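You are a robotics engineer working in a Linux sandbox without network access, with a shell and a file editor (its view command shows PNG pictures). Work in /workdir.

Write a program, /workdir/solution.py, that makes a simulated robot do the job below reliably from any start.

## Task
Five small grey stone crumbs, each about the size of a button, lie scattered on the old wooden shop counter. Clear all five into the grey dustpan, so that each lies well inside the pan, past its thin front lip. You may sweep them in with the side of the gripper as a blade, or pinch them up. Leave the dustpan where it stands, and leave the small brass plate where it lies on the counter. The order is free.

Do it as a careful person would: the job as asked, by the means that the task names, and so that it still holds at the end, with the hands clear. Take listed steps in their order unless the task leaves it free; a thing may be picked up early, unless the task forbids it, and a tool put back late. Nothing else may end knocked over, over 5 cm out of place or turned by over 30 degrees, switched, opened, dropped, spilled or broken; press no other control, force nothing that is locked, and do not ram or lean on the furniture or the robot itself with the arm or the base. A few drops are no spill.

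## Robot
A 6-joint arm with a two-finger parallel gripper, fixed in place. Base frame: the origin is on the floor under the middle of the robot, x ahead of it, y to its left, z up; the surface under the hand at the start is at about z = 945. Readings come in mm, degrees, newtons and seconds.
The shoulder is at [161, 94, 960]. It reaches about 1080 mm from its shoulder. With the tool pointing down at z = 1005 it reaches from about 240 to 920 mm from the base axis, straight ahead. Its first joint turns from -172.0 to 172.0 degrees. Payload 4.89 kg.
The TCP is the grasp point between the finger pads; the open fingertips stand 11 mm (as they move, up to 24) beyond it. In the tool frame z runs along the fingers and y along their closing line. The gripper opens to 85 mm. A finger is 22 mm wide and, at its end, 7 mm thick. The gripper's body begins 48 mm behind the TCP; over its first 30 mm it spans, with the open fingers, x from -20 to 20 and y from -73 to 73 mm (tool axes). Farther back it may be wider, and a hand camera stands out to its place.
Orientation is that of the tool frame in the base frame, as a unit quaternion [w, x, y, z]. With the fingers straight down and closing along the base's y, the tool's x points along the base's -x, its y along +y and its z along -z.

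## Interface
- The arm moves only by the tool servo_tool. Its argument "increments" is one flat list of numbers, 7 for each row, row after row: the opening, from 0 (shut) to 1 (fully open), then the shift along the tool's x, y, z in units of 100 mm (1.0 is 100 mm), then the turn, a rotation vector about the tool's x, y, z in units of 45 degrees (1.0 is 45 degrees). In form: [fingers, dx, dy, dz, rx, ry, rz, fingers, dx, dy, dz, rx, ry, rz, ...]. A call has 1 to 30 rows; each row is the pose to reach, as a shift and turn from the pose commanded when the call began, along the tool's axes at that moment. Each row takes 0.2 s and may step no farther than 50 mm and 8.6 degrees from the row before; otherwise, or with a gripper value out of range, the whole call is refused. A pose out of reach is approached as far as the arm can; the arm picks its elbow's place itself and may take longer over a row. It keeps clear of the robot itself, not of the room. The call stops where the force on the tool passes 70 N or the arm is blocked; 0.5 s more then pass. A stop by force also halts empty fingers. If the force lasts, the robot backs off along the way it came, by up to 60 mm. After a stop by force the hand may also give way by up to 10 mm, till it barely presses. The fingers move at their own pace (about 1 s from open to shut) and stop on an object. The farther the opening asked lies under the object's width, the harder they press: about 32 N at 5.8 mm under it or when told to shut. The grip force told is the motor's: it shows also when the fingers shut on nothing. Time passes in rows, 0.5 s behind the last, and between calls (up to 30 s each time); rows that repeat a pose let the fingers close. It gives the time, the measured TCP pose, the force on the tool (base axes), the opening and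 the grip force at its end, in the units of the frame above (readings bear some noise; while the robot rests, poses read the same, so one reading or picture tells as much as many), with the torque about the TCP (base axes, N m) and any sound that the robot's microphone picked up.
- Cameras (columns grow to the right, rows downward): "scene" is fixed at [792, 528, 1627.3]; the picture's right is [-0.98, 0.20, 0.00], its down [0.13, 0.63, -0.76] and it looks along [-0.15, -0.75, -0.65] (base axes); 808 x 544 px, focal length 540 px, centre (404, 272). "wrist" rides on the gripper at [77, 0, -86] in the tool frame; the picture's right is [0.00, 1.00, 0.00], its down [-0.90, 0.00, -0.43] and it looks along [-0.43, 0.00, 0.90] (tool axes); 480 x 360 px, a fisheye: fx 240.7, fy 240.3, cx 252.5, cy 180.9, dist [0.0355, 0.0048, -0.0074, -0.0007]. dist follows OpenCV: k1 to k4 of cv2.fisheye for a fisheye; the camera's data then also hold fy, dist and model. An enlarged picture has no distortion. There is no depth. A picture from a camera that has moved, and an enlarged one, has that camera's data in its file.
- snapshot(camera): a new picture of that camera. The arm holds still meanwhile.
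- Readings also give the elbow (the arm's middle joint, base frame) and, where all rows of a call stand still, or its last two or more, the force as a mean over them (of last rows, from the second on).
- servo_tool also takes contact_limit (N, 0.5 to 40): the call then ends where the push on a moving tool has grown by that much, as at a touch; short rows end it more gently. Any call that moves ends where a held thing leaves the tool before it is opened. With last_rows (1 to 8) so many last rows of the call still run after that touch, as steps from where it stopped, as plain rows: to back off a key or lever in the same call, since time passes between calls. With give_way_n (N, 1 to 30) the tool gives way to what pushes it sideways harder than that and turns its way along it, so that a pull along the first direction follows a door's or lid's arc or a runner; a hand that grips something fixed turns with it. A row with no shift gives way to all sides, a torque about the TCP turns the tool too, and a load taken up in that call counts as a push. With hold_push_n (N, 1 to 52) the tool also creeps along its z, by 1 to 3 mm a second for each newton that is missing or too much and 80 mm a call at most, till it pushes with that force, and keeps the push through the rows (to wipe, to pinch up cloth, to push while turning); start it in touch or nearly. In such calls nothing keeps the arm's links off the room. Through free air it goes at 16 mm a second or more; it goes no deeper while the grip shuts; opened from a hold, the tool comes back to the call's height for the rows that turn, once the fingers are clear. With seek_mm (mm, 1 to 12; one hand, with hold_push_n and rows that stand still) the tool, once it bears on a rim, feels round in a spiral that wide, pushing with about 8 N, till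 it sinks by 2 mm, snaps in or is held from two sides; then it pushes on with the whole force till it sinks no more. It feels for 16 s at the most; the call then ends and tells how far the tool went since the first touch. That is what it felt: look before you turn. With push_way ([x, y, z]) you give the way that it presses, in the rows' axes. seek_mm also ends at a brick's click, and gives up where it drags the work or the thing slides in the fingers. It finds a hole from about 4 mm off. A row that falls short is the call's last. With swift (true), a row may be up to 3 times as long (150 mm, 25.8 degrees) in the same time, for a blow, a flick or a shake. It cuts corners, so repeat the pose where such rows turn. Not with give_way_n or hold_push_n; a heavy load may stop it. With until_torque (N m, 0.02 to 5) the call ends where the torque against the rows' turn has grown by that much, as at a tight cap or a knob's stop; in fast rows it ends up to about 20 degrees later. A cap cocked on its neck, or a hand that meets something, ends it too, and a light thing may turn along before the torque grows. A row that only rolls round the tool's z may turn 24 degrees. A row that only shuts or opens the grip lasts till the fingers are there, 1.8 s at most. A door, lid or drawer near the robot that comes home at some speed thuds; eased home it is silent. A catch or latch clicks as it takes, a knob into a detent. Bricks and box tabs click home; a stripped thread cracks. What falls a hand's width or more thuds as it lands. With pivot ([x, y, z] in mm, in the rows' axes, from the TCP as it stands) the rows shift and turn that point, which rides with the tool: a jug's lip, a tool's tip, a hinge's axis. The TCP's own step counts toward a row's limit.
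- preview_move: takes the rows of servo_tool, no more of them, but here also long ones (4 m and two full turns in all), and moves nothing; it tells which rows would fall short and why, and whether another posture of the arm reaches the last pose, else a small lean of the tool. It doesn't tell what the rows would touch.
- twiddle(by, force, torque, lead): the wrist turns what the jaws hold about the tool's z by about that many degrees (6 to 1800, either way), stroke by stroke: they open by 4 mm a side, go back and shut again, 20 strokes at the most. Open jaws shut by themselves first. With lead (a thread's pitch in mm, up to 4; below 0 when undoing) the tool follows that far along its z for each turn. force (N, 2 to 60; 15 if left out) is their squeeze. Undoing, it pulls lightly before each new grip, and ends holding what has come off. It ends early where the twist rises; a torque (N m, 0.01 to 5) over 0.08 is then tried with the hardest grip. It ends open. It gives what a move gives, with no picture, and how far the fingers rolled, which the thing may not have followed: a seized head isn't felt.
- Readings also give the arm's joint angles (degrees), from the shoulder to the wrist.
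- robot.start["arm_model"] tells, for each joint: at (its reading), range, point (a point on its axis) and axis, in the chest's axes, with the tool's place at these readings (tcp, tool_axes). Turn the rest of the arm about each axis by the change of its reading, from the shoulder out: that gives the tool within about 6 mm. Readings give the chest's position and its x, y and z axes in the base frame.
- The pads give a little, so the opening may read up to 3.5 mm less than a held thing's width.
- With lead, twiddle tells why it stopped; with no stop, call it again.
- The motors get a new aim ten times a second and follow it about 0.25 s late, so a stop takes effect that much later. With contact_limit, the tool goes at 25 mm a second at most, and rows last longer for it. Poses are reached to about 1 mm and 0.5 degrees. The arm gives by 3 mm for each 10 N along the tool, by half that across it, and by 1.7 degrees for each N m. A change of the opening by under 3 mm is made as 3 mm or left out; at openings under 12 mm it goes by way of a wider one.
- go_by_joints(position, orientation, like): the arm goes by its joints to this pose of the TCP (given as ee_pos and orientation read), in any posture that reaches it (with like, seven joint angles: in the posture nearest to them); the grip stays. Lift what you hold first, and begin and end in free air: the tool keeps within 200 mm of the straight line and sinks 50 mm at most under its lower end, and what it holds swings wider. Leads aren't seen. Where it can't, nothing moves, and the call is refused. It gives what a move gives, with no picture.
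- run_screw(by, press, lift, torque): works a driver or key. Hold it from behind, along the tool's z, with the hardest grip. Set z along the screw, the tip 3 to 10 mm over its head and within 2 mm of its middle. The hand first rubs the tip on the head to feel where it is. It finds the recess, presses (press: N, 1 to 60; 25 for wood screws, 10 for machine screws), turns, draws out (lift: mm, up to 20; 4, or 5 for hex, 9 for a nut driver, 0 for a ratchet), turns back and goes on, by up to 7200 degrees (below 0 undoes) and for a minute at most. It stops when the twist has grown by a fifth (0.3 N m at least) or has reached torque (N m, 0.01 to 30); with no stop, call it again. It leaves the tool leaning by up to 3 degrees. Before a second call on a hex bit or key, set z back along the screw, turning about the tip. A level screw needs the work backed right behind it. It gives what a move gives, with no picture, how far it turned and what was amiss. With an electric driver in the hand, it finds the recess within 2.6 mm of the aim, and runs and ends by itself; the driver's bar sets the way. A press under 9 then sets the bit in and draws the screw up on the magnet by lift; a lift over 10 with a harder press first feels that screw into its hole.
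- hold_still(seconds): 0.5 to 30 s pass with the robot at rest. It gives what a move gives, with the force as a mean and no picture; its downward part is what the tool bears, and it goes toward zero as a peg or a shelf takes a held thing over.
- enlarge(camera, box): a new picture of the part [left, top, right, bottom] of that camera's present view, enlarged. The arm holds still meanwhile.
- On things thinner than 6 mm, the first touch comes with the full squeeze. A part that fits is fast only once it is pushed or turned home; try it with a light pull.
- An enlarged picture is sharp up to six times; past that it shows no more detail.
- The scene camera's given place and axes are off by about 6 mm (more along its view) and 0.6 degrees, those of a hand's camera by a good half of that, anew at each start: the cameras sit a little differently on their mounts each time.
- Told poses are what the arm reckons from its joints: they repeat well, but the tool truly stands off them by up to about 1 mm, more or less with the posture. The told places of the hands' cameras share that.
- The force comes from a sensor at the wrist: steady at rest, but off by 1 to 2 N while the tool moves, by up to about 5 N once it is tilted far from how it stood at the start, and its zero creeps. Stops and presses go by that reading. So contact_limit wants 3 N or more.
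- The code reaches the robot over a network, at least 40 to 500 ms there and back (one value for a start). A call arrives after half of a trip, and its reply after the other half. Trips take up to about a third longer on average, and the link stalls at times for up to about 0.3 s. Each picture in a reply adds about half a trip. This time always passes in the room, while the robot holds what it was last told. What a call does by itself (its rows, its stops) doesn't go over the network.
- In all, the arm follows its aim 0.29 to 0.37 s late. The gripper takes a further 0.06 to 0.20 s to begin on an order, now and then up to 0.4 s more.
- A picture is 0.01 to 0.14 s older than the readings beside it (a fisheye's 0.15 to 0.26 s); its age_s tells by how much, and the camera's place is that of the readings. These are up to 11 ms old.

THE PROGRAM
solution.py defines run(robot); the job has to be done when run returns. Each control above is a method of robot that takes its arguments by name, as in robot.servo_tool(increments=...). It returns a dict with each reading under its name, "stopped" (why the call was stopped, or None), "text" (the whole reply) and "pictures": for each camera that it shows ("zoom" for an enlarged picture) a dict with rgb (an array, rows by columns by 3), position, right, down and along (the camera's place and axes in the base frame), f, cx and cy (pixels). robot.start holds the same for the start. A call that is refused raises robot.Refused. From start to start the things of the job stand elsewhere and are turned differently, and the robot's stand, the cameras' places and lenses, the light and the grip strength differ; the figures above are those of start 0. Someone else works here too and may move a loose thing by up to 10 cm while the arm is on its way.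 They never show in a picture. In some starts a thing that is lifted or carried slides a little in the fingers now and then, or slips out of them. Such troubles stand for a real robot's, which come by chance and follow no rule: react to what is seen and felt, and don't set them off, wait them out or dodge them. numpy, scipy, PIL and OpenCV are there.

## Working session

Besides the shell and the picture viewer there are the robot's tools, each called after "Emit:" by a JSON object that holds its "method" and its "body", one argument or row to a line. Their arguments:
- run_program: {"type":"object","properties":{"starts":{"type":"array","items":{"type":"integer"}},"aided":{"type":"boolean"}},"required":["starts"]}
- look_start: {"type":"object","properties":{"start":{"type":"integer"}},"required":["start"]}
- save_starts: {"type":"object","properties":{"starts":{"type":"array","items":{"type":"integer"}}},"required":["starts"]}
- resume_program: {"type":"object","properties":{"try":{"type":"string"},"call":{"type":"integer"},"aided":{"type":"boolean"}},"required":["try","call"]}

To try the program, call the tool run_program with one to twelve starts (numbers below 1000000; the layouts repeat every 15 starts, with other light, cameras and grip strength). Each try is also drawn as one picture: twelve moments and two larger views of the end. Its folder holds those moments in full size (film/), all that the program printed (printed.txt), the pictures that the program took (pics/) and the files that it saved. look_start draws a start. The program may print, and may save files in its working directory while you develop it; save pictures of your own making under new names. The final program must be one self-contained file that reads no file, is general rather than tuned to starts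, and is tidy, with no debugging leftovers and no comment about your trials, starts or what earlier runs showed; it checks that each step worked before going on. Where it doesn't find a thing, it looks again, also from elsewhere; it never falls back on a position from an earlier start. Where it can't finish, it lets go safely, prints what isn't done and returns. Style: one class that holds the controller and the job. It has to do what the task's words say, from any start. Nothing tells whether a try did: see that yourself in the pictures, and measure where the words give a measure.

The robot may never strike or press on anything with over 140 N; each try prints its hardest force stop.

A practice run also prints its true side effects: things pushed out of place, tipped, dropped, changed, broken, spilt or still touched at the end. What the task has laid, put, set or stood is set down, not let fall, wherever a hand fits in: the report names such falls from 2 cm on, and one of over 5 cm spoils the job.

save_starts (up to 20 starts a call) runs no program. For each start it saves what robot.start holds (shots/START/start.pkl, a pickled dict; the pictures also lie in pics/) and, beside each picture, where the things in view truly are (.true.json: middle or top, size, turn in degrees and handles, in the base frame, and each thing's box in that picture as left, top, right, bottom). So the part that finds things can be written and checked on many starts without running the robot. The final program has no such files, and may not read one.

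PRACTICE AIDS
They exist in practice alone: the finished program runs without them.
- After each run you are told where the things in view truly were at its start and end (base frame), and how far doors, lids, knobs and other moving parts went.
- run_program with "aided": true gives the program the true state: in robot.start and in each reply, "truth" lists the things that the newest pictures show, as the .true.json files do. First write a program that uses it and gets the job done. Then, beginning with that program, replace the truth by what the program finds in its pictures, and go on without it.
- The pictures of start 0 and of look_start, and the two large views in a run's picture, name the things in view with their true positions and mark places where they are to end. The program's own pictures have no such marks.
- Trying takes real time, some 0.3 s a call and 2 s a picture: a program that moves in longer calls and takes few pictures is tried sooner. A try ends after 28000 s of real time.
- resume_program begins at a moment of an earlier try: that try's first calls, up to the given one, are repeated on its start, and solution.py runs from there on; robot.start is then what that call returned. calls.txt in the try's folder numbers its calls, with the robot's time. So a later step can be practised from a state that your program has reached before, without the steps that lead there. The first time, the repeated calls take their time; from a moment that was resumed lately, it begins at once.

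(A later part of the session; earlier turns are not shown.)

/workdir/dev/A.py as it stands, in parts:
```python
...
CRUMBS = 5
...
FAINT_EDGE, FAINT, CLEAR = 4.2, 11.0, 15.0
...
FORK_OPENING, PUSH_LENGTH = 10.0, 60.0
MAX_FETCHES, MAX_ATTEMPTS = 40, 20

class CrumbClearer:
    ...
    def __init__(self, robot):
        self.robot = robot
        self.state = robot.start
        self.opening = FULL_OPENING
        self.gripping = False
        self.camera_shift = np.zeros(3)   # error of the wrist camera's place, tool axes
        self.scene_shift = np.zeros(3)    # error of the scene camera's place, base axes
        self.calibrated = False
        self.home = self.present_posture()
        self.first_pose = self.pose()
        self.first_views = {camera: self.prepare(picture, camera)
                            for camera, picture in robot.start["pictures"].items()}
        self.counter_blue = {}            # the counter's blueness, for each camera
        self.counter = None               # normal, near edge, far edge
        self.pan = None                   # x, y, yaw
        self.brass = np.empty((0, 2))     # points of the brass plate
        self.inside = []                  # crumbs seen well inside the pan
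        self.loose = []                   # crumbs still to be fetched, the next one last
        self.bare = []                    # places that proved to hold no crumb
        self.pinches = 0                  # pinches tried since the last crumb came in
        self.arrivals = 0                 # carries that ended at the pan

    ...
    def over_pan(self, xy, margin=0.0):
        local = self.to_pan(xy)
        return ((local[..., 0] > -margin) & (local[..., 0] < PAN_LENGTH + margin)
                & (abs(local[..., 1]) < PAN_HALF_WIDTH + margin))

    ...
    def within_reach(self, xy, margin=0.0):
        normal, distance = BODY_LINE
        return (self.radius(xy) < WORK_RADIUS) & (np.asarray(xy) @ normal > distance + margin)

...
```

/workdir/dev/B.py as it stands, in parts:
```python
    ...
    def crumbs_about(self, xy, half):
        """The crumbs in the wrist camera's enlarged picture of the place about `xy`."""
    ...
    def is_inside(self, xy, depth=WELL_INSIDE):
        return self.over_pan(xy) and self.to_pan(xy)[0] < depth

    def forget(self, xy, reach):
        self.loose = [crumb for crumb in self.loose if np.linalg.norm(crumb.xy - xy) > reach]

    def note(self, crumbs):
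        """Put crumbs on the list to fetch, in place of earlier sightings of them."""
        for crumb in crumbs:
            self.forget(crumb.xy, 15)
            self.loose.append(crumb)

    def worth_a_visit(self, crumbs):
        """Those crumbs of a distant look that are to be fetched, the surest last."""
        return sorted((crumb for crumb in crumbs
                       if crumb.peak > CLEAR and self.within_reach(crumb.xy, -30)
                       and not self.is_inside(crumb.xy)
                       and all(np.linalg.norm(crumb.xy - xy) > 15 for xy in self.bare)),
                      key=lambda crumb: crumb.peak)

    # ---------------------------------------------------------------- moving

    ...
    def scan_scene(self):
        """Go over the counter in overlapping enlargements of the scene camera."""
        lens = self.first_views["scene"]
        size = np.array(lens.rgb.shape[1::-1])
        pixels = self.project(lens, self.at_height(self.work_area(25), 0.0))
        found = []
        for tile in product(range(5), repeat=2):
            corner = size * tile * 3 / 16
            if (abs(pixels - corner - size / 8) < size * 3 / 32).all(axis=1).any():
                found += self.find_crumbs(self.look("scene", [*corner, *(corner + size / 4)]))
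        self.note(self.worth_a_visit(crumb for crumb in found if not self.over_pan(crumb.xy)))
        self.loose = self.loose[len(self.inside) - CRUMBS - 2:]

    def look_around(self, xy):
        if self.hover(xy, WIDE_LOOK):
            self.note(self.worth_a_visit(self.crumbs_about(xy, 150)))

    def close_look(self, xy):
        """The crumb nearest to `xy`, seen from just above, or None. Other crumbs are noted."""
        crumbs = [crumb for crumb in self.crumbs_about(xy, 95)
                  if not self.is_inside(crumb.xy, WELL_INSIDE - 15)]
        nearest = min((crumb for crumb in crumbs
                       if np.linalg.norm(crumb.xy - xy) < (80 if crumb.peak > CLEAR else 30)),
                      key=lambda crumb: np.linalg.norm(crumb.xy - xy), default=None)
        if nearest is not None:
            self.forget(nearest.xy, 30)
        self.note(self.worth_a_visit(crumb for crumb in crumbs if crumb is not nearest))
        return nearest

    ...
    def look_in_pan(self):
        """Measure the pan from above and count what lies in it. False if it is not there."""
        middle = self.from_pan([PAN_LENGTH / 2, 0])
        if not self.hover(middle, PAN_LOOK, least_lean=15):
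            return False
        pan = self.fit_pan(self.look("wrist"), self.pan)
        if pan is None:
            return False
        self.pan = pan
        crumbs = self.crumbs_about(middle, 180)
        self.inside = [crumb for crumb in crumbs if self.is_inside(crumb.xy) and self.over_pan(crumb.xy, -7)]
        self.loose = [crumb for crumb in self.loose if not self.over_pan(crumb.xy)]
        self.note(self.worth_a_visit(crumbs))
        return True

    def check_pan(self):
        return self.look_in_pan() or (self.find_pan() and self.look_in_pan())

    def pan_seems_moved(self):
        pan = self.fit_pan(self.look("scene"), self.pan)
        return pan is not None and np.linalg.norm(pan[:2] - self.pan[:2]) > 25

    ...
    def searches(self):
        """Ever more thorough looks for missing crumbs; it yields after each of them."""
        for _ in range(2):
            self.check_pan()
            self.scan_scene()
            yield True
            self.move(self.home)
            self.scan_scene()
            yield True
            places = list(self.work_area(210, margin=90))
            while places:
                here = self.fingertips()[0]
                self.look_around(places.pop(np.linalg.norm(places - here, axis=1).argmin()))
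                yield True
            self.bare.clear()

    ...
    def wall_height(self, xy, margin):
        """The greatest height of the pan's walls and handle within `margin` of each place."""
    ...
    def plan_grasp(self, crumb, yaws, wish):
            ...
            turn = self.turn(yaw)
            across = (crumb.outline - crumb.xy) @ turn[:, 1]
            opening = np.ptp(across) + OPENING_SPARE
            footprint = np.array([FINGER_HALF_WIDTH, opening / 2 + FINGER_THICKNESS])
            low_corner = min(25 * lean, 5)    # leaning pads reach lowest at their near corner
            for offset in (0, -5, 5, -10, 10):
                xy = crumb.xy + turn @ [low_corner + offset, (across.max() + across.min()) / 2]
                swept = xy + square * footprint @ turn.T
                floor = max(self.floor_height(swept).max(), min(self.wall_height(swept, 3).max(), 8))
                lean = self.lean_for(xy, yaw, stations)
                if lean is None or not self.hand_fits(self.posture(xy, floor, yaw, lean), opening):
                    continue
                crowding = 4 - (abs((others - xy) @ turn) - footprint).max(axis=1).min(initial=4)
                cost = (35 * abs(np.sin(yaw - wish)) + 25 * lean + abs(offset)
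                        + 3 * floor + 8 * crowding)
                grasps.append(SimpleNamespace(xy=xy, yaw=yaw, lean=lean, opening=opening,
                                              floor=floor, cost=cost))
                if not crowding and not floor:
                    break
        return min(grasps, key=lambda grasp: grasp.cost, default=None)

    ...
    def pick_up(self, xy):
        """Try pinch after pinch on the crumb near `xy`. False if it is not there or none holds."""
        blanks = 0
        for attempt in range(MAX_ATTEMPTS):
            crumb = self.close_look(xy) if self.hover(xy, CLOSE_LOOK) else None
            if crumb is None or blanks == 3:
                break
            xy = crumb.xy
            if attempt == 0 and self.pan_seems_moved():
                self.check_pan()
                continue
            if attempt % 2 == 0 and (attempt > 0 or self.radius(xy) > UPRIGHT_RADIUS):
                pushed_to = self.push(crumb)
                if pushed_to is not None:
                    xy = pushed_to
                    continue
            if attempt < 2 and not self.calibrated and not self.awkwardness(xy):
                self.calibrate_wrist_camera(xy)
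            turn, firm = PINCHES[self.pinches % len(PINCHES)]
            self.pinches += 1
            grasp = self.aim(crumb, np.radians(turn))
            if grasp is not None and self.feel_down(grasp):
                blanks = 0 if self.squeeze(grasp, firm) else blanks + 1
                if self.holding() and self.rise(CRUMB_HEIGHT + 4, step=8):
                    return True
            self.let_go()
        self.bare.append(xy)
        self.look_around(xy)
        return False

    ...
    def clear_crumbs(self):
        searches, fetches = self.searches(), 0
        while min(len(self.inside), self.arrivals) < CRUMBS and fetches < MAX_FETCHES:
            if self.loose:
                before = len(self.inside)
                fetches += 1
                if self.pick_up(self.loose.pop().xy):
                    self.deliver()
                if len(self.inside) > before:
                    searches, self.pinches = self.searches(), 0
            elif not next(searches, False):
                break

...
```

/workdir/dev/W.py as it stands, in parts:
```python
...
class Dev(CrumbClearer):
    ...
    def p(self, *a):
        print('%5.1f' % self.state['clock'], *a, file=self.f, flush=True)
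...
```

Emit:
{"method": "run_program", "body": {
  "starts": [4,8,14,6,12,3,2,13],
  "aided": true
}}

```text
start 4: the program ran to its end; ended at 1025 s after 698 calls; force stops 0; side effects: none; picture: runs/020_start4/film.png
truly, at the start (base frame, mm): screed lump middle [700.0, -98.0, 949.0], turned -68.0 degrees; dustpan middle [667.0, -525.0, 977.0], turned 165.0 degrees; screed lump middle [835.0, -90.0, 950.0], turned 123.0 degrees; screed lump middle [443.0, -239.0, 950.0], turned -37.0 degrees; screed lump middle [847.0, 180.0, 950.0], turned 58.0 degrees; screed lump middle [808.0, -261.0, 950.0], turned -138.0 degrees; brass hanger plate middle [472.0, -193.0, 946.0], turned 135.0 degrees
truly, at the end (base frame, mm): screed lump middle [651.0, -584.0, 953.0], turned -39.0 degrees; dustpan middle [668.0, -527.0, 977.0], turned 165.0 degrees; screed lump middle [608.0, -543.0, 954.0], turned 144.0 degrees; screed lump middle [675.0, -466.0, 957.0], turned 110.0 degrees; screed lump middle [667.0, -524.0, 953.0], turned -37.0 degrees; screed lump middle [633.0, -484.0, 953.0], turned 148.0 degrees; brass hanger plate middle [472.0, -193.0, 946.0], turned 135.0 degrees
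All five crumbs lie inside the dustpan.

start 8: the program ran to its end; ended at 806 s after 639 calls; force stops 0; side effects: none; picture: runs/020_start8/film.png
truly, at the start (base frame, mm): screed lump middle [554.0, -141.0, 949.0], turned 134.0 degrees; dustpan middle [596.0, -509.0, 977.0], turned 176.0 degrees; screed lump middle [644.0, -41.0, 950.0], turned -25.0 degrees; screed lump middle [602.0, -134.0, 950.0], turned 47.0 degrees; screed lump middle [748.0, -194.0, 950.0], turned 150.0 degrees; screed lump middle [839.0, -314.0, 950.0], turned -19.0 degrees; brass hanger plate middle [384.0, -186.0, 946.0], turned 135.0 degrees
truly, at the end (base frame, mm): screed lump middle [590.0, -443.0, 952.0], turned 48.0 degrees; dustpan middle [597.0, -509.0, 977.0], turned 177.0 degrees; screed lump middle [644.0, -41.0, 950.0], turned -25.0 degrees; screed lump middle [568.0, -558.0, 954.0], turned -175.0 degrees; screed lump middle [594.0, -508.0, 953.0], turned -95.0 degrees; screed lump middle [544.0, -507.0, 954.0], turned -97.0 degrees
Not done: 1 of the crumbs are not in the pan.

start 14: the program ran to its end; ended at 789 s after 523 calls; force stops 0; side effects: none; picture: runs/020_start14/film.png
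truly, at the start (base frame, mm): screed lump middle [622.0, -31.0, 949.0], turned -143.0 degrees; dustpan middle [502.0, -487.0, 977.0], turned 157.0 degrees; screed lump middle [439.0, -75.0, 950.0], turned 122.0 degrees; screed lump middle [570.0, 20.0, 950.0], turned 17.0 degrees; screed lump middle [849.0, 35.0, 950.0], turned 120.0 degrees; screed lump middle [683.0, -299.0, 950.0], turned 172.0 degrees; brass hanger plate middle [383.0, -211.0, 946.0], turned 135.0 degrees
truly, at the end (base frame, mm): screed lump middle [521.0, -436.0, 953.0], turned -165.0 degrees; dustpan middle [503.0, -490.0, 977.0], turned 158.0 degrees; screed lump middle [483.0, -402.0, 954.0], turned 168.0 degrees; screed lump middle [468.0, -545.0, 953.0], turned -90.0 degrees; screed lump middle [453.0, -471.0, 953.0], turned -176.0 degrees; screed lump middle [501.0, -492.0, 954.0], turned 82.0 degrees; brass hanger plate middle [383.0, -211.0, 946.0], turned 135.0 degrees
All five crumbs lie inside the dustpan.

start 6: the program ran to its end; ended at 908 s after 590 calls; force stops 0; side effects: none; picture: runs/020_start6/film.png
truly, at the start (base frame, mm): screed lump middle [674.0, -7.0, 949.0], turned 89.0 degrees; dustpan middle [407.0, -531.0, 977.0], turned -120.0 degrees; screed lump middle [536.0, -32.0, 950.0], turned 81.0 degrees; screed lump middle [551.0, 39.0, 950.0], turned 174.0 degrees; screed lump middle [763.0, -150.0, 950.0], turned 137.0 degrees; screed lump middle [524.0, -225.0, 950.0], turned -63.0 degrees
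truly, at the end (base frame, mm): screed lump middle [320.0, -530.0, 953.0], turned -20.0 degrees; dustpan middle [408.0, -531.0, 977.0], turned -122.0 degrees; screed lump middle [371.0, -529.0, 953.0], turned -17.0 degrees; screed lump middle [464.0, -584.0, 954.0], turned 87.0 degrees; screed lump middle [415.0, -559.0, 952.0], turned -105.0 degrees; screed lump middle [373.0, -589.0, 954.0], turned -88.0 degrees; brass hanger plate middle [314.0, -187.0, 946.0], turned 135.0 degrees
All five crumbs lie inside the dustpan.

start 12: the program ran to its end; ended at 1683 s after 1403 calls; force stops 1, the hardest at 70 N; side effects: none; picture: runs/020_start12/film.png
truly, at the start (base frame, mm): screed lump middle [639.0, 16.0, 949.0], turned 104.0 degrees; dustpan middle [764.0, -457.0, 977.0], turned -151.0 degrees; screed lump middle [717.0, -112.0, 950.0], turned -62.0 degrees; screed lump middle [593.0, 35.0, 950.0], turned -122.0 degrees; screed lump middle [806.0, 149.0, 950.0], turned -140.0 degrees; screed lump middle [725.0, -174.0, 950.0], turned -54.0 degrees; brass hanger plate middle [547.0, -118.0, 946.0], turned 135.0 degrees
truly, at the end (base frame, mm): screed lump middle [722.0, -499.0, 953.0], turned -155.0 degrees; dustpan middle [782.0, -464.0, 977.0], turned -149.0 degrees; screed lump middle [738.0, -417.0, 953.0], turned -170.0 degrees; screed lump middle [767.0, -463.0, 954.0], turned -81.0 degrees; screed lump middle [782.0, -514.0, 956.0], turned 153.0 degrees; screed lump middle [606.0, -417.0, 958.0], turned -88.0 degrees
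Not done: 1 of the crumbs are not in the pan.

start 3: the program ran to its end; ended at 1241 s after 1083 calls; force stops 0; side effects: none; picture: runs/020_start3/film.png
truly, at the start (base frame, mm): screed lump middle [573.0, -171.0, 949.0], turned 22.0 degrees; dustpan middle [495.0, -417.0, 977.0], turned -50.0 degrees; screed lump middle [724.0, -260.0, 950.0], turned 162.0 degrees; screed lump middle [618.0, -14.0, 950.0], turned -108.0 degrees; screed lump middle [727.0, -126.0, 950.0], turned -136.0 degrees; screed lump middle [790.0, -188.0, 950.0], turned 82.0 degrees; brass hanger plate middle [354.0, -226.0, 946.0], turned 135.0 degrees
truly, at the end (base frame, mm): screed lump middle [527.0, -458.0, 953.0], turned -9.0 degrees; dustpan middle [499.0, -404.0, 977.0], turned -45.0 degrees; screed lump middle [488.0, -578.0, 952.0], turned 138.0 degrees; screed lump middle [501.0, -409.0, 953.0], turned -176.0 degrees; screed lump middle [546.0, -371.0, 953.0], turned -88.0 degrees; screed lump middle [457.0, -453.0, 954.0], turned 106.0 degrees
Not done: 1 of the crumbs are not in the pan.

start 2: the program ran to its end; ended at 703 s after 434 calls; force stops 0; side effects: none; picture: runs/020_start2/film.png
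truly, at the start (base frame, mm): screed lump middle [721.0, -281.0, 949.0], turned 13.0 degrees; dustpan middle [681.0, -572.0, 977.0], turned 97.0 degrees; screed lump middle [552.0, -45.0, 950.0], turned 83.0 degrees; screed lump middle [401.0, -236.0, 950.0], turned -80.0 degrees; screed lump middle [674.0, -148.0, 950.0], turned 141.0 degrees; screed lump middle [836.0, -304.0, 950.0], turned 93.0 degrees
truly, at the end (base frame, mm): screed lump middle [710.0, -566.0, 953.0], turned -41.0 degrees; dustpan middle [680.0, -576.0, 977.0], turned 97.0 degrees; screed lump middle [658.0, -584.0, 953.0], turned -46.0 degrees; screed lump middle [621.0, -550.0, 953.0], turned 94.0 degrees; screed lump middle [754.0, -561.0, 953.0], turned 142.0 degrees; screed lump middle [676.0, -523.0, 954.0], turned 103.0 degrees; brass hanger plate middle [349.0, -315.0, 946.0], turned 135.0 degrees
All five crumbs lie inside the dustpan.

start 13: the program ran to its end; ended at 848 s after 615 calls; force stops 0; side effects: none; picture: runs/020_start13/film.png
truly, at the start (base frame, mm): screed lump middle [599.0, -219.0, 949.0], turned -23.0 degrees; dustpan middle [450.0, -672.0, 977.0], turned 42.0 degrees; screed lump middle [430.0, -84.0, 950.0], turned -7.0 degrees; screed lump middle [148.0, -386.0, 950.0], turned -149.0 degrees; screed lump middle [539.0, -19.0, 950.0], turned 16.0 degrees; screed lump middle [644.0, -385.0, 950.0], turned 90.0 degrees; brass hanger plate middle [259.0, -335.0, 946.0], turned 135.0 degrees
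truly, at the end (base frame, mm): screed lump middle [500.0, -734.0, 953.0], turned -108.0 degrees; dustpan middle [437.0, -687.0, 977.0], turned 42.0 degrees; screed lump middle [421.0, -644.0, 953.0], turned -57.0 degrees; screed lump middle [517.0, -680.0, 954.0], turned -63.0 degrees; screed lump middle [459.0, -688.0, 953.0], turned -59.0 degrees; screed lump middle [487.0, -639.0, 954.0], turned 116.0 degrees; brass hanger plate middle [259.0, -335.0, 946.0], turned 135.0 degrees
All five crumbs lie inside the dustpan.
```

```bash
cd /workdir && python3 dev/summ.py 'runs/020*' | sed -E 's/(W ){4,}/W.. /g; s/(noaim ){4,}/noaim.. /g; s/(\[ W no\] ){2,}/[no].. /g; s/CAL True \[[^]]*\]//; s/INJECT/INJ/g'
```

```text
== runs/020_start12
S6 P0 [   27@-2L0 32@-29L 32@64L OK] INJ [ 200 -126 ] P0 W [ 32@84f1M0 32@-81f8L0 W 32@-0L 32@-64f8M0 W 32@53f8L0 32@48f6M0 W no] [ W no] [ 27@-86L 27@4L OK] INJ [200 13 ] P0 W [ 32@27L 32@-61f8L0 W 32@80f4M 32@48L OK] P1 [ 27@-13f5L OK] INJ [219 -67 ] P1 W [ 27@-58f3L0 27@61f3L0 27@5f3M OK] INJ [199 55 ] P1 W [ 27@31l3f6L0 27@-75l12f4L0 W 27@29l3f4M0 W no] [ 29@-23L 29@-47M OK] P2 [ 30@25L 30@-17L 30@73L 30@23M 30@61L OK] INJ [227 74 ] P2 W [ W 27@85l18f2L0 27@-5l3f4M OK] INJ [206 -77 ] P2 W [ 27@-21f5L0 27@-65f4M OK] P3 [ W push863>797 30@11L OK] INJ [ 165 -133 ] P3 W [ noaim noaim W noaim noaim W noaim noaim W noaim noaim W noaim noaim W noaim noaim W noaim noaim W noaim noaim W noaim noaim W noaim noaim W no] [ W no] [ 24@-43L OK] INJ [228 3 ] P3 W [ 24@36L0 24@-12f2M 24@18f2L 24@-76f3L 24@21f1M0 24@-46f2L0 24@-34f3M0 W no] [ noaim noaim W noaim noaim W noaim noaim W noaim noaim W noaim noaim W noaim noaim W noaim noaim W noaim noaim W noaim noaim W noaim noaim W no] [ W no] P3 S1 [ W no] S2 [no].. W.. P3 S2 [ noaim noaim W noaim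 noaim W noaim noaim W noaim noaim W noaim noaim W noaim noaim W noaim noaim W noaim noaim W noaim noaim W noaim noaim W no] [ 24@88f1L 24@2f2L0 24@-25L 24@48f1L OK] P4 P4 S0 S2 [no].. W.. [ W no] W.. P4 S1 [ noaim noaim W noaim noaim W noaim noaim W noaim noaim W noaim noaim W noaim noaim W noaim noaim W noaim noaim W noaim noaim W noaim noaim W no] S2 [no].. W.. 
1682.7 END inside 4 pics 481  [[61, -64], [114, -4], [58, -11], [72, 43]]
== runs/020_start13
S7 P0 [   24@-3L OK] INJ [213 -15 ] P0 W [ 24@-34f5L0 24@63f6L 24@16f5M 24@51f5L0 24@-50f4L 24@67f4M 24@-8f3L OK] INJ [214 -19 ] P0 W [ 24@-50f2M 24@90f2L0 24@3f1L OK] P1 [ 29@-5L OK] INJ [180 -32 ] P1 W [ 29@-50f7L OK] INJ [199 -13 ] P1 W [ 29@49f5L 29@-3f5M OK] P2 [ 27@1L OK] INJ [213 -88 ] P2 W [ W 27@-37l3f5L OK] INJ [169 118 ] P2 W [ 27@54f8L OK] P3 [ 30@47L OK] INJ [214 -23 ] P3 W [ 30@20f4L 30@-59f3L 30@69f5M 30@-87f5L0 30@5f4L OK] INJ [221 113 ] P3 W [ 30@76f2M 30@-20f6L0 W push646>580 30@-52M 30@-88L 30@4L OK] P4 [ 32@17L OK] P5 
847.3 END inside 5 pics 134  [[63, 43], [114, 4], [61, -14], [109, -45], [62, -73]]
== runs/020_start14
S6 P0 [   30@22L OK] INJ [210 98 ] P0 W [ 30@-10f6L 30@89f5L 30@41f4M 30@55f4L OK] INJ [221 -9 ] P0 W [ 30@-43f4L 30@60f2M OK] P1 [ 27@5L OK] INJ [192 113 ] P1 W [ 27@-46f7L 27@40f8L 27@-2f5M OK] INJ [199 52 ] P1 W [ 27@31f5L 27@-63f7L OK] P2 [ 32@5L OK] INJ [ 162 -135 ] P2 W [ 32@-54L OK] INJ [157 58 ] P2 W [ 32@55f7L OK] P3 [ W no] [ 24@38L 24@-18L OK] INJ [205 105 ] P3 W [ 24@57f7L0 24@-8f4M OK] INJ [222 79 ] P3 W [ 24@24f3L 24@-71f3L OK] P4 [ 29@2L 29@-33L OK] P5 
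788.5 END inside 5 pics 122  [[99, -74], [102, -1], [51, -57], [50, 1], [56, 64]]
== runs/020_start2
S7 P0 [   29@-18L0 W no] [ 29@-38L OK] LOST W [ 29@-43L OK] INJ [193 134 ] P0 W [ 29@-4M 29@7L OK] P1 [ 32@20L 32@-15L 32@77L OK] INJ [ 182 -124 ] P1 W [ 27@-16M OK] INJ [174 -83 ] P1 W [ 27@26f7L OK] P2 [ W 32@69l3L OK] INJ [157 -3 ] P2 W [ 32@-39f7L 32@53f4L 32@-6f7M OK] INJ [ 161 -117 ] P2 W [ 32@37l3f7L OK] P3 [ W push833>766 30@44L OK] INJ [201 -5 ] P3 W [ 30@-3f4L OK] INJ [ 190 -117 ] P3 W [ 30@-90l2f8L0 30@31f7M OK] P4 [ 24@11L OK] P5 
702.0 END inside 5 pics 112  [[75, 54], [99, -1], [42, 23], [54, -26], [53, -71]]
== runs/020_start3
S6 P0 [no].. [   32@11L OK] INJ [210 22 ] P0 W [ 32@-33f5L OK] INJ [166 117 ] P0 W [ 32@90f7L 32@-63f7M OK] P1 [ 29@6L 29@-51L OK] INJ [155 -98 ] P1 W [ 29@41f7L 29@-8f7M OK] INJ [ 193 -132 ] P1 W [ 29@80L0 29@-89L0 W 29@86M0 W no] [ W no] [ 30@29L OK] P2 [ W no] [ 24@5L OK] INJ [207 -64 ] P2 W [ 29@-86L0 noaim W noaim noaim W noaim noaim W noaim noaim W noaim noaim W noaim noaim W noaim noaim W noaim noaim W noaim noaim W noaim noaim W no] [ 24@-55f3L OK] INJ [148 1 ] P2 W [ 29@86L noaim W noaim noaim W noaim noaim W noaim noaim W noaim noaim W noaim noaim W noaim noaim W noaim noaim W noaim noaim W noaim noaim W no] [ 24@51f7L OK] P3 [no].. [ 27@-21L OK] INJ [ 155 -134 ] P3 W [ 29@90L OK] INJ [176 139 ] P3 W [ 27@79f8L0 noaim W push764>765 27@52f8L0 W push765>765 27@-43 W push765>765 27@67f8M W push765>766 27@-34 W push765>826 27@-36M OK] P4 [no].. P4 S0 S0 W.. [ W no] W [ 29@89L0 noaim W noaim noaim W noaim noaim W noaim noaim W noaim noaim W noaim noaim W noaim noaim W noaim noaim W noaim noaim W noaim noaim W no] [ W no] W.. [ W no] W.. [ W no] W [ W no] W P4 S2 [no].. S0 W.. [ 29@-86L0 29@-87L0 W noaim noaim W noaim noaim W noaim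 noaim W noaim noaim W noaim noaim W noaim noaim W noaim noaim W noaim noaim W noaim noaim W no] [no].. 
1240.7 END inside 4 pics 419  [[48, -63], [52, -2], [53, 55], [102, -19]]
== runs/020_start4
S6 P0 [   24@-15L OK] INJ [222 -61 ] P0 W [ 24@-83f2L 24@11L 24@-24f1M 24@21L 24@-77f2L 24@32M 24@-38f2L OK] INJ [201 35 ] P0 W [ 24@-50f6M 24@84f6L 24@-4f3L OK] P1 [ W no] [ 32@15L OK] INJ [ 194 -139 ] P1 W [ 32@-42f2L OK] INJ [ 169 -115 ] P1 W [ 32@36f4L OK] P2 [ 27@29L 27@-14L OK] INJ [208 91 ] P2 W [ 27@41f3L 27@-7f5M OK] INJ [198 -43 ] P2 W [ 27@24f4L 27@-69f7L 27@37f5M 27@-30f7L 27@-55f7M 27@78f6L 27@-2f5L OK] P3 [ 30@4L0 W no] [ 30@-47L 30@65L OK] INJ [ 141 -131 ] P3 W [ 30@-42M OK] INJ [211 46 ] P3 W [ 30@2f3L OK] P4 [ 29@-5L OK] P5 
1024.8 END inside 5 pics 140  [[87, -30], [100, 31], [48, -58], [47, -1], [51, 59]]
== runs/020_start6
S6 P0 [   24@1L OK] INJ [155 112 ] P0 W [ 24@-41f7L OK] INJ [168 116 ] P0 W [ 24@39f8L OK] P1 [ 29@-5L OK] INJ [195 136 ] P1 W [ W 29@-51l2f8L0 29@37l2L W 29@-18l2M 29@23l2L W 29@-68f7L0 29@28l2M W 29@-32l2f2L OK] INJ [184 15 ] P1 W [ 29@-48f7M OK] P2 [ 32@15L OK] INJ [210 -45 ] P2 W [ 32@-37f4L 32@67f6L 32@10f5M OK] INJ [227 -42 ] P2 W [ 32@49f2L OK] P3 [ 27@-15L 27@-74L OK] INJ [179 79 ] P3 W [ 27@32f7L 27@-20f7M 27@16f7L 27@-78f7L 27@28f7M 27@-37f7L OK] INJ [217 -28 ] P3 W [ 27@-54f3M OK] P4 [ 30@27L OK] P5 
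906.8 END inside 5 pics 129  [[88, -78], [60, -34], [111, -1], [64, 23], [59, 75]]
== runs/020_start8
S5 P0 [no].. [   24@-1L OK] INJ [227 20 ] P0 W [ 24@-51f2L 24@72L0 24@9f2M 24@47f1L 24@-53f2L OK] INJ [ 184 -139 ] P0 W [ 24@60M 24@79L OK] P1 [no].. [ 27@20L 27@-45L OK] INJ [ 168 -126 ] P1 W [ 27@65f7L0 27@13M OK] INJ [ 150 -111 ] P1 W [ 27@-87f7L OK] P2 [ W no] [ 32@4L 32@-73L 32@53L OK] INJ [195 106 ] P2 W [ 32@11f7M 32@47f7L OK] INJ [ 160 -114 ] P2 W [ 32@-56f7L OK] P3 [no].. [ W push839>772 30@16L OK] INJ [202 8 ] P3 W [ 30@-4f6L 30@-87f5L 30@35f5M OK] INJ [217 107 ] P3 W [ 30@55f3L OK] P4 [no].. 
806.1 END inside 4 pics 173  [[54, -64], [97, 1], [49, -1], [70, 50]]
```

```bash
cd /workdir && grep -c FETCH runs/020_start8/log.txt; grep -E 'SCAN|\(64[0-9],-[34][0-9] ' runs/020_start8/log.txt | cut -c1-260 | head; sed -n '2,16p' runs/020_start8/log.txt | cut -c1-220; tail -22 runs/020_start8/log.txt | cut -c1-200
```

```text
40
  0.0 SCAN 17 (829,-339 p35 34x30 e[ -9 -25]) (594,-146 p37 22x15 e[ -8 -13]) (635,-58 p45 29x22 e[ -9 -17]) (543,-160 p49 27x24 e[-11 -20]) (739,-213 p52 25x19 e[ -9 -20])
384.5   see 95 [ 607. -139.] pic 82 (601,-133 p32 31x22 e[-1  0]) (647,-45 p58 26x15 e[ 3 -4])
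407.0   see 95 [ 601. -134.] pic 85 (605,-133 p31 40x26 e[3 0]) (645,-41 p49 30x21 e[ 2 -1])
408.8   see 95 [ 605. -134.] pic 86 (643,-43 p49 29x15 e[ 0 -3]) (601,-133 p31 33x23 e[-1  1])
439.1   see 95 [ 605. -134.] pic 87 (600,-132 p35 33x23 e[-1  0]) (645,-41 p46 30x22 e[ 2 -1])
442.6   see 95 [ 601. -132.] pic 88 (645,-47 p44 21x11 e[ 1 -6]) (600,-132 p31 33x22 e[-2  0])
 13.3   see 180 [ 513. -538.] pic 20 (375,-649 p16 38x26 e[-179 -508]) (400,-785 p16 24x15 e[-438 -471])
 13.3 PAN True [ 636.6  -516.1     3.07] [-1.3 -4.2 -0. ] lean 15 inside []
 13.3 FETCH [ 375. -649.] r 722 pan [252. 151.]
 15.8   see 95 [ 375. -649.] pic 21 
 17.7   see 150 [ 375. -649.] pic 22 (381,-487 p11 16x9 e[-172 -347]) (226,-699 p11 13x10 e[-328 -558]) (375,-650 p12 37x30 e[-179 -510])
 17.7 NOPICK
 17.7 FETCH [ 401. -785.] r 856 pan [216. 285.]
 19.8   see 95 [ 401. -785.] pic 23 
 21.6   see 150 [ 401. -785.] pic 24 (537,-723 p12 25x13 e[-301 -409]) (403,-784 p12 28x15 e[-436 -471]) (435,-796 p12 15x9 e[-403 -482]) (511,-811 p11 25x11 e[-327 -497]) (533,-808 p11 18x12 e[-306 -494]) (410,-874 p13 
 21.6 NOPICK
 21.6 FETCH [ 757. -184.] r 721 pan [ -97. -339.]
 27.3   see 95 [ 757. -184.] pic 25 (746,-196 p42 24x18 e[-2 -3])
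 27.3   follow None
 29.7   see 95 [ 746. -197.] pic 27 (745,-196 p39 24x19 e[-2 -2])
 32.9   see 95 [ 746. -197.] pic 28 (744,-191 p40 23x19 e[-4  2]) (726,-231 p11 18x13 e[-21 -37])
786.3 NOPICK
786.3 FETCH [ 213. -910.] r 923 pan [403. 424.]
788.5   see 95 [ 213. -910.] pic 164 
790.4   see 150 [ 213. -910.] pic 165 (76,-937 p13 35x24 e[-491 -380]) (381,-978 p16 26x14 e[-186 -421]) (425,-980 p21 27x15 e[-143 -422]) (114,-1035 p25 26x12 e[-454 -478]) (109,-1071 p19 27x22 e[-45
790.4 NOPICK
790.4 FETCH [ 181. -606.] r 618 pan [455. 123.]
792.8   see 95 [ 181. -606.] pic 166 
794.5   see 150 [ 181. -606.] pic 167 (172,-480 p12 23x18 e[-372   27]) (257,-567 p11 16x9 e[-286  -60]) (177,-606 p15 30x15 e[-366  -99]) (105,-627 p13 36x28 e[-438 -121]) (135,-638 p12 31x12 e[-409 
794.5 NOPICK
794.5 FETCH [ 373. -653.] r 724 pan [260. 157.]
796.9   see 95 [ 373. -653.] pic 168 
798.6   see 150 [ 373. -653.] pic 169 (231,-699 p12 19x11 e[-336 -142]) (378,-650 p13 36x25 e[-190  -92])
798.6 NOPICK
798.6 FETCH [ 329. -695.] r 746 pan [301. 202.]
800.4   see 95 [ 329. -695.] pic 170 
802.2   see 150 [ 329. -695.] pic 171 (182,-606 p13 31x17 e[-362 -100]) (315,-636 p11 18x12 e[-229 -129]) (377,-651 p13 38x26 e[-190  -93]) (230,-698 p12 16x9 e[-338 -141]) (535,-721 p15 15x12 e[ -33 
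802.2 NOPICK
802.2 FETCH [ 535. -721.] r 864 pan [ 93. 215.]
804.4   see 95 [ 535. -721.] pic 172 (606,-722 p11 29x12 e[  38 -165])
806.1   see 150 [ 535. -721.] pic 173 (569,-558 p33 30x19 e[ 1 -1]) (408,-781 p14 29x16 e[-159 -224]) (441,-793 p12 15x9 e[-127 -235]) (607,-725 p12 30x13 e[  39 -168]) (424,-881 p12 36x10 e[-144 -323
806.1 NOPICK
806.1 END inside 4 pics 173
```

```bash
cd /workdir && grep -m4 -B2 NOAIM runs/020_start12/log.txt | cut -c1-130; grep -A14 'INJECT \[ 193' runs/020_start3/log.txt | cut -c1-170;  grep -m1 -B3 NOAIM runs/020_start3/log.txt | cut -c1-130; grep -B3 -A1 -E 'passed|70' runs/020_start12/log.txt | grep -B2 -E 'move.*(passed|70 N)' | cut -c1-220 | head; grep PAN runs/020_start13/log.txt | cut -c1-50 | tr '\n' ' '; python3 - <<'EOF'
import cv2,re,numpy as np,glob
ims=[]
for s in (12,3):
    L=open(f'runs/020_start{s}/log.txt').read().split('\n'); i=[k for k,l in enumerate(L) if 'NOAIM' in l][0]
    n=int(re.search(r'pic (\d+)',[l for l in L[:i] if 'see 95' in l][-1]).group(1))
    import pickle; p=pickle.load(open(f'runs/020_start{s}/look{n:03d}.pkl','rb'))
    ims.append(cv2.resize(p['pic']['rgb'],(420,420))[...,::-1])
cv2.imwrite('dev/o.png',np.hstack(ims))
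EOF
```

```text
924.2   see 95 [ 605. -416.] pic 141 (608,-418 p33 30x27 e[ 2 -1])
924.2   follow [-3.28  4.16  0.01]
924.2  NOAIM True
926.0   see 95 [ 608. -419.] pic 143 (608,-419 p33 29x27 e[ 2 -1])
926.0  NOAIM True
927.4   see 95 [ 608. -419.] pic 144 (608,-418 p33 30x27 e[ 2 -1])
929.1   see 150 [ 608. -419.] pic 145 (605,-416 p33 31x26 e[0 1]) (731,-414 p33 26x18 e[-5  3])
929.1  NOAIM True
931.1   see 95 [ 608. -419.] pic 146 (608,-418 p33 29x27 e[ 3 -1])
931.1  NOAIM True
252.8 INJECT [ 193. -132.]
255.7   see 180 [ 533. -465.] pic 61 (497,-423 p33 30x22 e[ 2 -4]) (475,-617 p35 33x28 e[ -8 -12])
255.7 PAN True [ 465.2  -381.35    5.42] [-1.7  2.6  0.3] lean 15 inside [[53, -3]]
257.9   see 150 [ 489. -616.] pic 62 (479,-607 p50 33x17 e[-4 -2]) (346,-682 p11 31x15 e[-137  -78]) (664,-579 p14 29x22 e[182  26])
257.9 FETCH [ 479. -607.] r 738 pan [ 182. -135.]
259.7   see 95 [ 479. -607.] pic 63 (482,-606 p62 29x18 e[-1 -1])
259.7   follow None
263.6   see 95 [ 482. -606.] pic 65 (480,-606 p37 33x15 e[-3 -2])
263.6  pinch [ 472. -612.] k 29 turn 35 real 80 twist -89 lean 0 floor 0 open 46 cost 39 tilt 49
266.6    move [ 472. -612.  964.] [-145.    0.] NO tip h -1.3 w 46.3 g 0.3 F [-0.4, -0.1, 0.6] row 1: F changed by as much as was asked; the commanded pos str 673
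279.5   squeeze L False 29.4>30.0/1.6 26.2>26.0/0.1 22.8>23.2/0.0 19.6>20.0/0.1 16.4>15.5/0.1 12.3>12.5/0.0 9.1>8.4/0.0 5.2>5.2/0.0 h 1.0
286.1   see 95 [ 482. -606.] pic 66 (486,-607 p66 26x10 e[ 0 -1])
289.6   see 95 [ 487. -608.] pic 67 (483,-607 p66 24x10 e[-4 -1])
289.6  pinch [ 476. -615.] k 29 turn -58 real -89 twist -79 lean 0 floor 0 open 39 cost 26 tilt 106
292.5    move [ 476. -615.  964.] [-135.    0.] NO tip h -0.5 w 37.9 g 0.1 F [-0.2, -0.5, 0.7] row 1: F changed by as much as was asked; the commanded pos str 678
408.4    move [ 479. -603.  964.] [-135.    0.] NO tip h -0.4 w 37.7 g 0.0 F [0.0, -0.2, 0.3] row 1: F changed by as much as was a
418.1   squeeze L False 20.3>20.4/0.1 17.1>16.8/0.3 13.6>13.6/0.2 10.4>10.8/0.1 7.2>7.6/0.1 4.0>4.8/0.1 h 1.4
424.1   see 95 [ 486. -599.] pic 91 (488,-594 p65 26x10 e[0 0]) (563,-579 p38 27x18 e[-3  0])
424.1  NOAIM True
 14.4 PAN True [ 419.83 -704.78    0.73] [ 1.2 -4.  54.7 PAN True [ 418.33 -702.48    0.73] [-0.3 -2. 229.8 PAN True [ 406.64 -711.03    0.73] [-0.2 -2. 302.9 PAN True [ 408.14 -710.23    0.73] [ 1.3 -2. 336.0 PAN True [ 406.33 -710.58    0.73] [-0.3 -2. 370.7 PAN True [ 408.63 -710.68    0.73] [ 2.  -1. 437.3 PAN True [ 407.8  -710.62    0.74] [ 0.8 -2. 465.3 PAN True [ 406.3  -709.82    0.74] [-0.7 -1. 510.1 PAN True [ 407.8  -711.32    0.74] [ 0.8 -3. 541.6 PAN True [ 407.8  -709.82    0.74] [ 0.8 -0. 567.1 PAN True [ 406.3  -711.32    0.74] [-0.7 -2. 673.5 PAN True [ 406.3  -712.82    0.74] [ 0.3 -2. 811.3 PAN True [ 405.63 -717.28    0.73] [-0.  -2. 847.3 PAN True [ 405.98 -716.88    0.74] [ 0.1 -1. 
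```

View /workdir/dev/o.png

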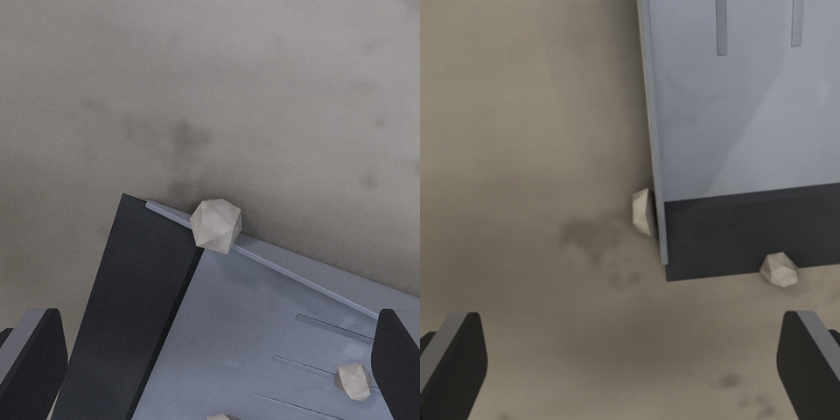

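```bash
cd /workdir && python3 - <<'EOF'
A=open('dev/A.py').read(); B=open('dev/B.py').read()
def rep(s,a,b):
    assert s.count(a)==1,(s.count(a),a); return s.replace(a,b)
def cut(s,a,b,new):
    i=s.index(a); j=s.index(b,i) if b else len(s); return s[:i]+new+s[j:]
B=cut(B,'    def note(self','    # ---------------------------------------------------------------- moving','''    def note(self, crumbs):
        """Put those crumbs on the list that are worth a visit, in place of earlier sightings."""
        for crumb in crumbs:
            if (crumb.peak > self.least_peak and self.within_reach(crumb.xy, -30)
                    and not self.is_inside(crumb.xy)
                    and all(np.linalg.norm(crumb.xy - xy) > 15 for xy in self.bare)):
                self.forget(crumb.xy, 15)
                self.loose.append(crumb)
        self.loose = sorted(self.loose, key=lambda crumb: crumb.peak)[-2 * CRUMBS:]

''')
B=rep(B,'''        self.note(self.worth_a_visit(crumb for crumb in found if not self.over_pan(crumb.xy)))
        self.loose = self.loose[len(self.inside) - CRUMBS - 2:]
''','''        self.note(crumb for crumb in found if not self.over_pan(crumb.xy))
''')
B=rep(B,'self.note(self.worth_a_visit(self.crumbs_about(xy, 150)))','self.note(self.crumbs_about(xy, 150))')
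B=rep(B,'self.note(self.worth_a_visit(crumb for crumb in crumbs if crumb is not nearest))','self.note(crumb for crumb in crumbs if crumb is not nearest)')
B=rep(B,'self.note(self.worth_a_visit(crumbs))','self.note(crumbs)')
B=rep(B,'''        for _ in range(2):
            self.check_pan()''','''        for least_peak in (CLEAR, CLEAR, FAINT):
            self.least_peak = least_peak
            self.check_pan()''')
A=rep(A,"self.loose = []                   # crumbs still to be fetched, the next one last\n","self.loose = []                   # sightings still to be visited, the surest last\n        self.least_peak = CLEAR           # how crisp a sighting has to be for that\n")
A=rep(A,'MAX_FETCHES, MAX_ATTEMPTS = 40, 20','MAX_VISITS, MAX_ATTEMPTS = 150, 24')
B=B.replace('MAX_FETCHES','MAX_VISITS').replace('fetches','visits')
B=rep(B,'min(self.wall_height(swept, 3).max(), 8))','min(self.wall_height(swept, 5).max(), 17))')
B=rep(B,'+ 3 * floor + 8 * crowding','+ floor ** 2 / 2 + 8 * crowding')
B=rep(B,'''            if attempt == 0 and self.pan_seems_moved():''','''            if self.pan_seems_moved() if attempt == 0 else attempt % 6 == 5 and self.over_pan(xy, 40):''')
open('dev/A.py','w').write(A); open('dev/B.py','w').write(B)
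EOF
grep -n worth_a dev/*.py | grep -v -E 'v1|cur|last_'; cat dev/A.py dev/B.py dev/W.py > solution.py && python3 -c "import solution"
```

```text
(no output)
```

Emit:
{"method": "run_program", "body": {
  "starts": [121,127,129,130,131,143,144,138]
}}

```text
start 121: the program ran to its end; ended at 391 s after 269 calls; force stops 0; side effects: none; picture: runs/021_start121/film.png
truly, at the start (base frame, mm): screed lump middle [732.0, 61.0, 949.0], turned 113.0 degrees; dustpan middle [604.0, -551.0, 977.0], turned -7.0 degrees; screed lump middle [659.0, -117.0, 950.0], turned -140.0 degrees; screed lump middle [404.0, -305.0, 950.0], turned 38.0 degrees; screed lump middle [661.0, 71.0, 950.0], turned 155.0 degrees; screed lump middle [881.0, -380.0, 950.0], turned -119.0 degrees; brass hanger plate middle [468.0, -270.0, 946.0], turned 135.0 degrees
truly, at the end (base frame, mm): screed lump middle [619.0, -490.0, 953.0], turned 142.0 degrees; dustpan middle [604.0, -551.0, 977.0], turned -7.0 degrees; screed lump middle [614.0, -552.0, 953.0], turned 146.0 degrees; screed lump middle [654.0, -520.0, 954.0], turned 98.0 degrees; screed lump middle [603.0, -609.0, 953.0], turned 79.0 degrees; screed lump middle [660.0, -569.0, 954.0], turned -95.0 degrees; brass hanger plate middle [468.0, -270.0, 946.0], turned 135.0 degrees
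All five crumbs lie inside the dustpan.

start 127: the program ran to its end; ended at 307 s after 201 calls; force stops 0; side effects: none; picture: runs/021_start127/film.png
truly, at the start (base frame, mm): screed lump middle [484.0, -115.0, 949.0], turned 36.0 degrees; dustpan middle [637.0, -534.0, 977.0], turned 42.0 degrees; screed lump middle [562.0, -100.0, 950.0], turned -48.0 degrees; screed lump middle [317.0, -212.0, 950.0], turned -150.0 degrees; screed lump middle [928.0, 39.0, 950.0], turned -9.0 degrees; screed lump middle [882.0, -308.0, 950.0], turned -97.0 degrees
truly, at the end (base frame, mm): screed lump middle [640.0, -530.0, 953.0], turned 63.0 degrees; dustpan middle [637.0, -534.0, 977.0], turned 42.0 degrees; screed lump middle [637.0, -437.0, 954.0], turned 5.0 degrees; screed lump middle [680.0, -496.0, 954.0], turned 134.0 degrees; screed lump middle [688.0, -567.0, 953.0], turned -42.0 degrees; screed lump middle [610.0, -477.0, 954.0], turned -65.0 degrees; brass hanger plate middle [477.0, -279.0, 946.0], turned 135.0 degrees
All five crumbs lie inside the dustpan.

start 129: the program ran to its end; ended at 294 s after 202 calls; force stops 0; side effects: none; picture: runs/021_start129/film.png
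truly, at the start (base frame, mm): screed lump middle [543.0, -318.0, 949.0], turned -69.0 degrees; dustpan middle [609.0, -590.0, 977.0], turned 39.0 degrees; screed lump middle [733.0, -192.0, 950.0], turned -92.0 degrees; screed lump middle [453.0, -130.0, 950.0], turned -75.0 degrees; screed lump middle [619.0, -223.0, 950.0], turned -167.0 degrees; screed lump middle [731.0, -353.0, 950.0], turned 87.0 degrees; brass hanger plate middle [390.0, -274.0, 946.0], turned 135.0 degrees
truly, at the end (base frame, mm): screed lump middle [587.0, -534.0, 953.0], turned 10.0 degrees; dustpan middle [609.0, -590.0, 977.0], turned 39.0 degrees; screed lump middle [612.0, -586.0, 953.0], turned 9.0 degrees; screed lump middle [663.0, -569.0, 954.0], turned -59.0 degrees; screed lump middle [633.0, -516.0, 953.0], turned 142.0 degrees; screed lump middle [660.0, -627.0, 954.0], turned 83.0 degrees; brass hanger plate middle [390.0, -274.0, 946.0], turned 135.0 degrees
All five crumbs lie inside the dustpan.

start 130: the program ran to its end; ended at 1392 s after 1102 calls; force stops 0; side effects: dustpan was pushed out of place; picture: runs/021_start130/film.png
truly, at the start (base frame, mm): screed lump middle [368.0, -198.0, 949.0], turned 14.0 degrees; dustpan middle [505.0, -560.0, 977.0], turned -91.0 degrees; screed lump middle [474.0, -208.0, 950.0], turned 162.0 degrees; screed lump middle [536.0, -165.0, 950.0], turned -138.0 degrees; screed lump middle [596.0, -39.0, 950.0], turned -24.0 degrees; screed lump middle [864.0, -201.0, 950.0], turned 61.0 degrees; brass hanger plate middle [407.0, -258.0, 946.0], turned 135.0 degrees
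truly, at the end (base frame, mm): screed lump middle [498.0, -717.0, 949.0], turned 13.0 degrees; dustpan middle [434.0, -859.0, 977.0], turned -108.0 degrees; screed lump middle [491.0, -752.0, 949.0], turned 111.0 degrees; screed lump middle [506.0, -671.0, 950.0], turned -97.0 degrees; screed lump middle [500.0, -683.0, 954.0], turned -25.0 degrees; screed lump middle [510.0, -669.0, 961.0], turned -73.0 degrees
Not done: 5 of the crumbs are not in the pan.

start 131: the program ran to its end; ended at 367 s after 255 calls; force stops 0; side effects: none; picture: runs/021_start131/film.png
truly, at the start (base frame, mm): screed lump middle [757.0, 50.0, 949.0], turned -168.0 degrees; dustpan middle [742.0, -329.0, 977.0], turned 35.0 degrees; screed lump middle [852.0, 72.0, 950.0], turned 113.0 degrees; screed lump middle [853.0, -90.0, 950.0], turned -4.0 degrees; screed lump middle [870.0, 253.0, 950.0], turned -161.0 degrees; screed lump middle [901.0, 122.0, 950.0], turned -63.0 degrees; brass hanger plate middle [540.0, -125.0, 946.0], turned 135.0 degrees
truly, at the end (base frame, mm): screed lump middle [792.0, -371.0, 953.0], turned 155.0 degrees; dustpan middle [742.0, -329.0, 977.0], turned 35.0 degrees; screed lump middle [814.0, -318.0, 954.0], turned 20.0 degrees; screed lump middle [720.0, -273.0, 954.0], turned -62.0 degrees; screed lump middle [757.0, -325.0, 953.0], turned 156.0 degrees; screed lump middle [770.0, -272.0, 954.0], turned -58.0 degrees; brass hanger plate middle [540.0, -125.0, 946.0], turned 135.0 degrees
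All five crumbs lie inside the dustpan.

start 143: the program ran to its end; ended at 248 s after 188 calls; force stops 0; side effects: none; picture: runs/021_start143/film.png
truly, at the start (base frame, mm): screed lump middle [554.0, -141.0, 949.0], turned 134.0 degrees; dustpan middle [596.0, -509.0, 977.0], turned 176.0 degrees; screed lump middle [644.0, -41.0, 950.0], turned -25.0 degrees; screed lump middle [602.0, -134.0, 950.0], turned 47.0 degrees; screed lump middle [748.0, -194.0, 950.0], turned 149.0 degrees; screed lump middle [838.0, -314.0, 950.0], turned -19.0 degrees; brass hanger plate middle [384.0, -186.0, 946.0], turned 135.0 degrees
truly, at the end (base frame, mm): screed lump middle [589.0, -508.0, 953.0], turned 138.0 degrees; dustpan middle [596.0, -509.0, 977.0], turned 176.0 degrees; screed lump middle [592.0, -448.0, 953.0], turned 3.0 degrees; screed lump middle [541.0, -521.0, 954.0], turned -10.0 degrees; screed lump middle [586.0, -568.0, 953.0], turned 133.0 degrees; screed lump middle [551.0, -473.0, 954.0], turned -54.0 degrees; brass hanger plate middle [384.0, -186.0, 946.0], turned 135.0 degrees
All five crumbs lie inside the dustpan.

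start 144: the program ran to its end; ended at 405 s after 258 calls; force stops 0; side effects: none; picture: runs/021_start144/film.png
truly, at the start (base frame, mm): screed lump middle [543.0, -318.0, 949.0], turned -69.0 degrees; dustpan middle [609.0, -590.0, 977.0], turned 39.0 degrees; screed lump middle [733.0, -192.0, 950.0], turned -92.0 degrees; screed lump middle [453.0, -130.0, 950.0], turned -75.0 degrees; screed lump middle [619.0, -223.0, 950.0], turned -167.0 degrees; screed lump middle [731.0, -353.0, 950.0], turned 87.0 degrees; brass hanger plate middle [390.0, -274.0, 946.0], turned 135.0 degrees
truly, at the end (base frame, mm): screed lump middle [584.0, -534.0, 953.0], turned -43.0 degrees; dustpan middle [609.0, -590.0, 977.0], turned 39.0 degrees; screed lump middle [612.0, -585.0, 953.0], turned -139.0 degrees; screed lump middle [659.0, -628.0, 954.0], turned -86.0 degrees; screed lump middle [631.0, -513.0, 953.0], turned 140.0 degrees; screed lump middle [661.0, -568.0, 954.0], turned 87.0 degrees; brass hanger plate middle [390.0, -274.0, 946.0], turned 135.0 degrees
All five crumbs lie inside the dustpan.

start 138: the program ran to its end; ended at 202 s after 167 calls; force stops 0; side effects: none; picture: runs/021_start138/film.png
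truly, at the start (base frame, mm): screed lump middle [573.0, -171.0, 949.0], turned 22.0 degrees; dustpan middle [495.0, -417.0, 977.0], turned -50.0 degrees; screed lump middle [724.0, -260.0, 950.0], turned 162.0 degrees; screed lump middle [618.0, -14.0, 950.0], turned -108.0 degrees; screed lump middle [727.0, -126.0, 950.0], turned -136.0 degrees; screed lump middle [790.0, -188.0, 950.0], turned 82.0 degrees; brass hanger plate middle [354.0, -226.0, 946.0], turned 135.0 degrees
truly, at the end (base frame, mm): screed lump middle [456.0, -460.0, 953.0], turned -34.0 degrees; dustpan middle [495.0, -417.0, 977.0], turned -50.0 degrees; screed lump middle [550.0, -435.0, 954.0], turned 148.0 degrees; screed lump middle [545.0, -384.0, 954.0], turned 168.0 degrees; screed lump middle [495.0, -422.0, 953.0], turned 137.0 degrees; screed lump middle [508.0, -480.0, 954.0], turned 89.0 degrees; brass hanger plate middle [354.0, -226.0, 946.0], turned 135.0 degrees
All five crumbs lie inside the dustpan.
```

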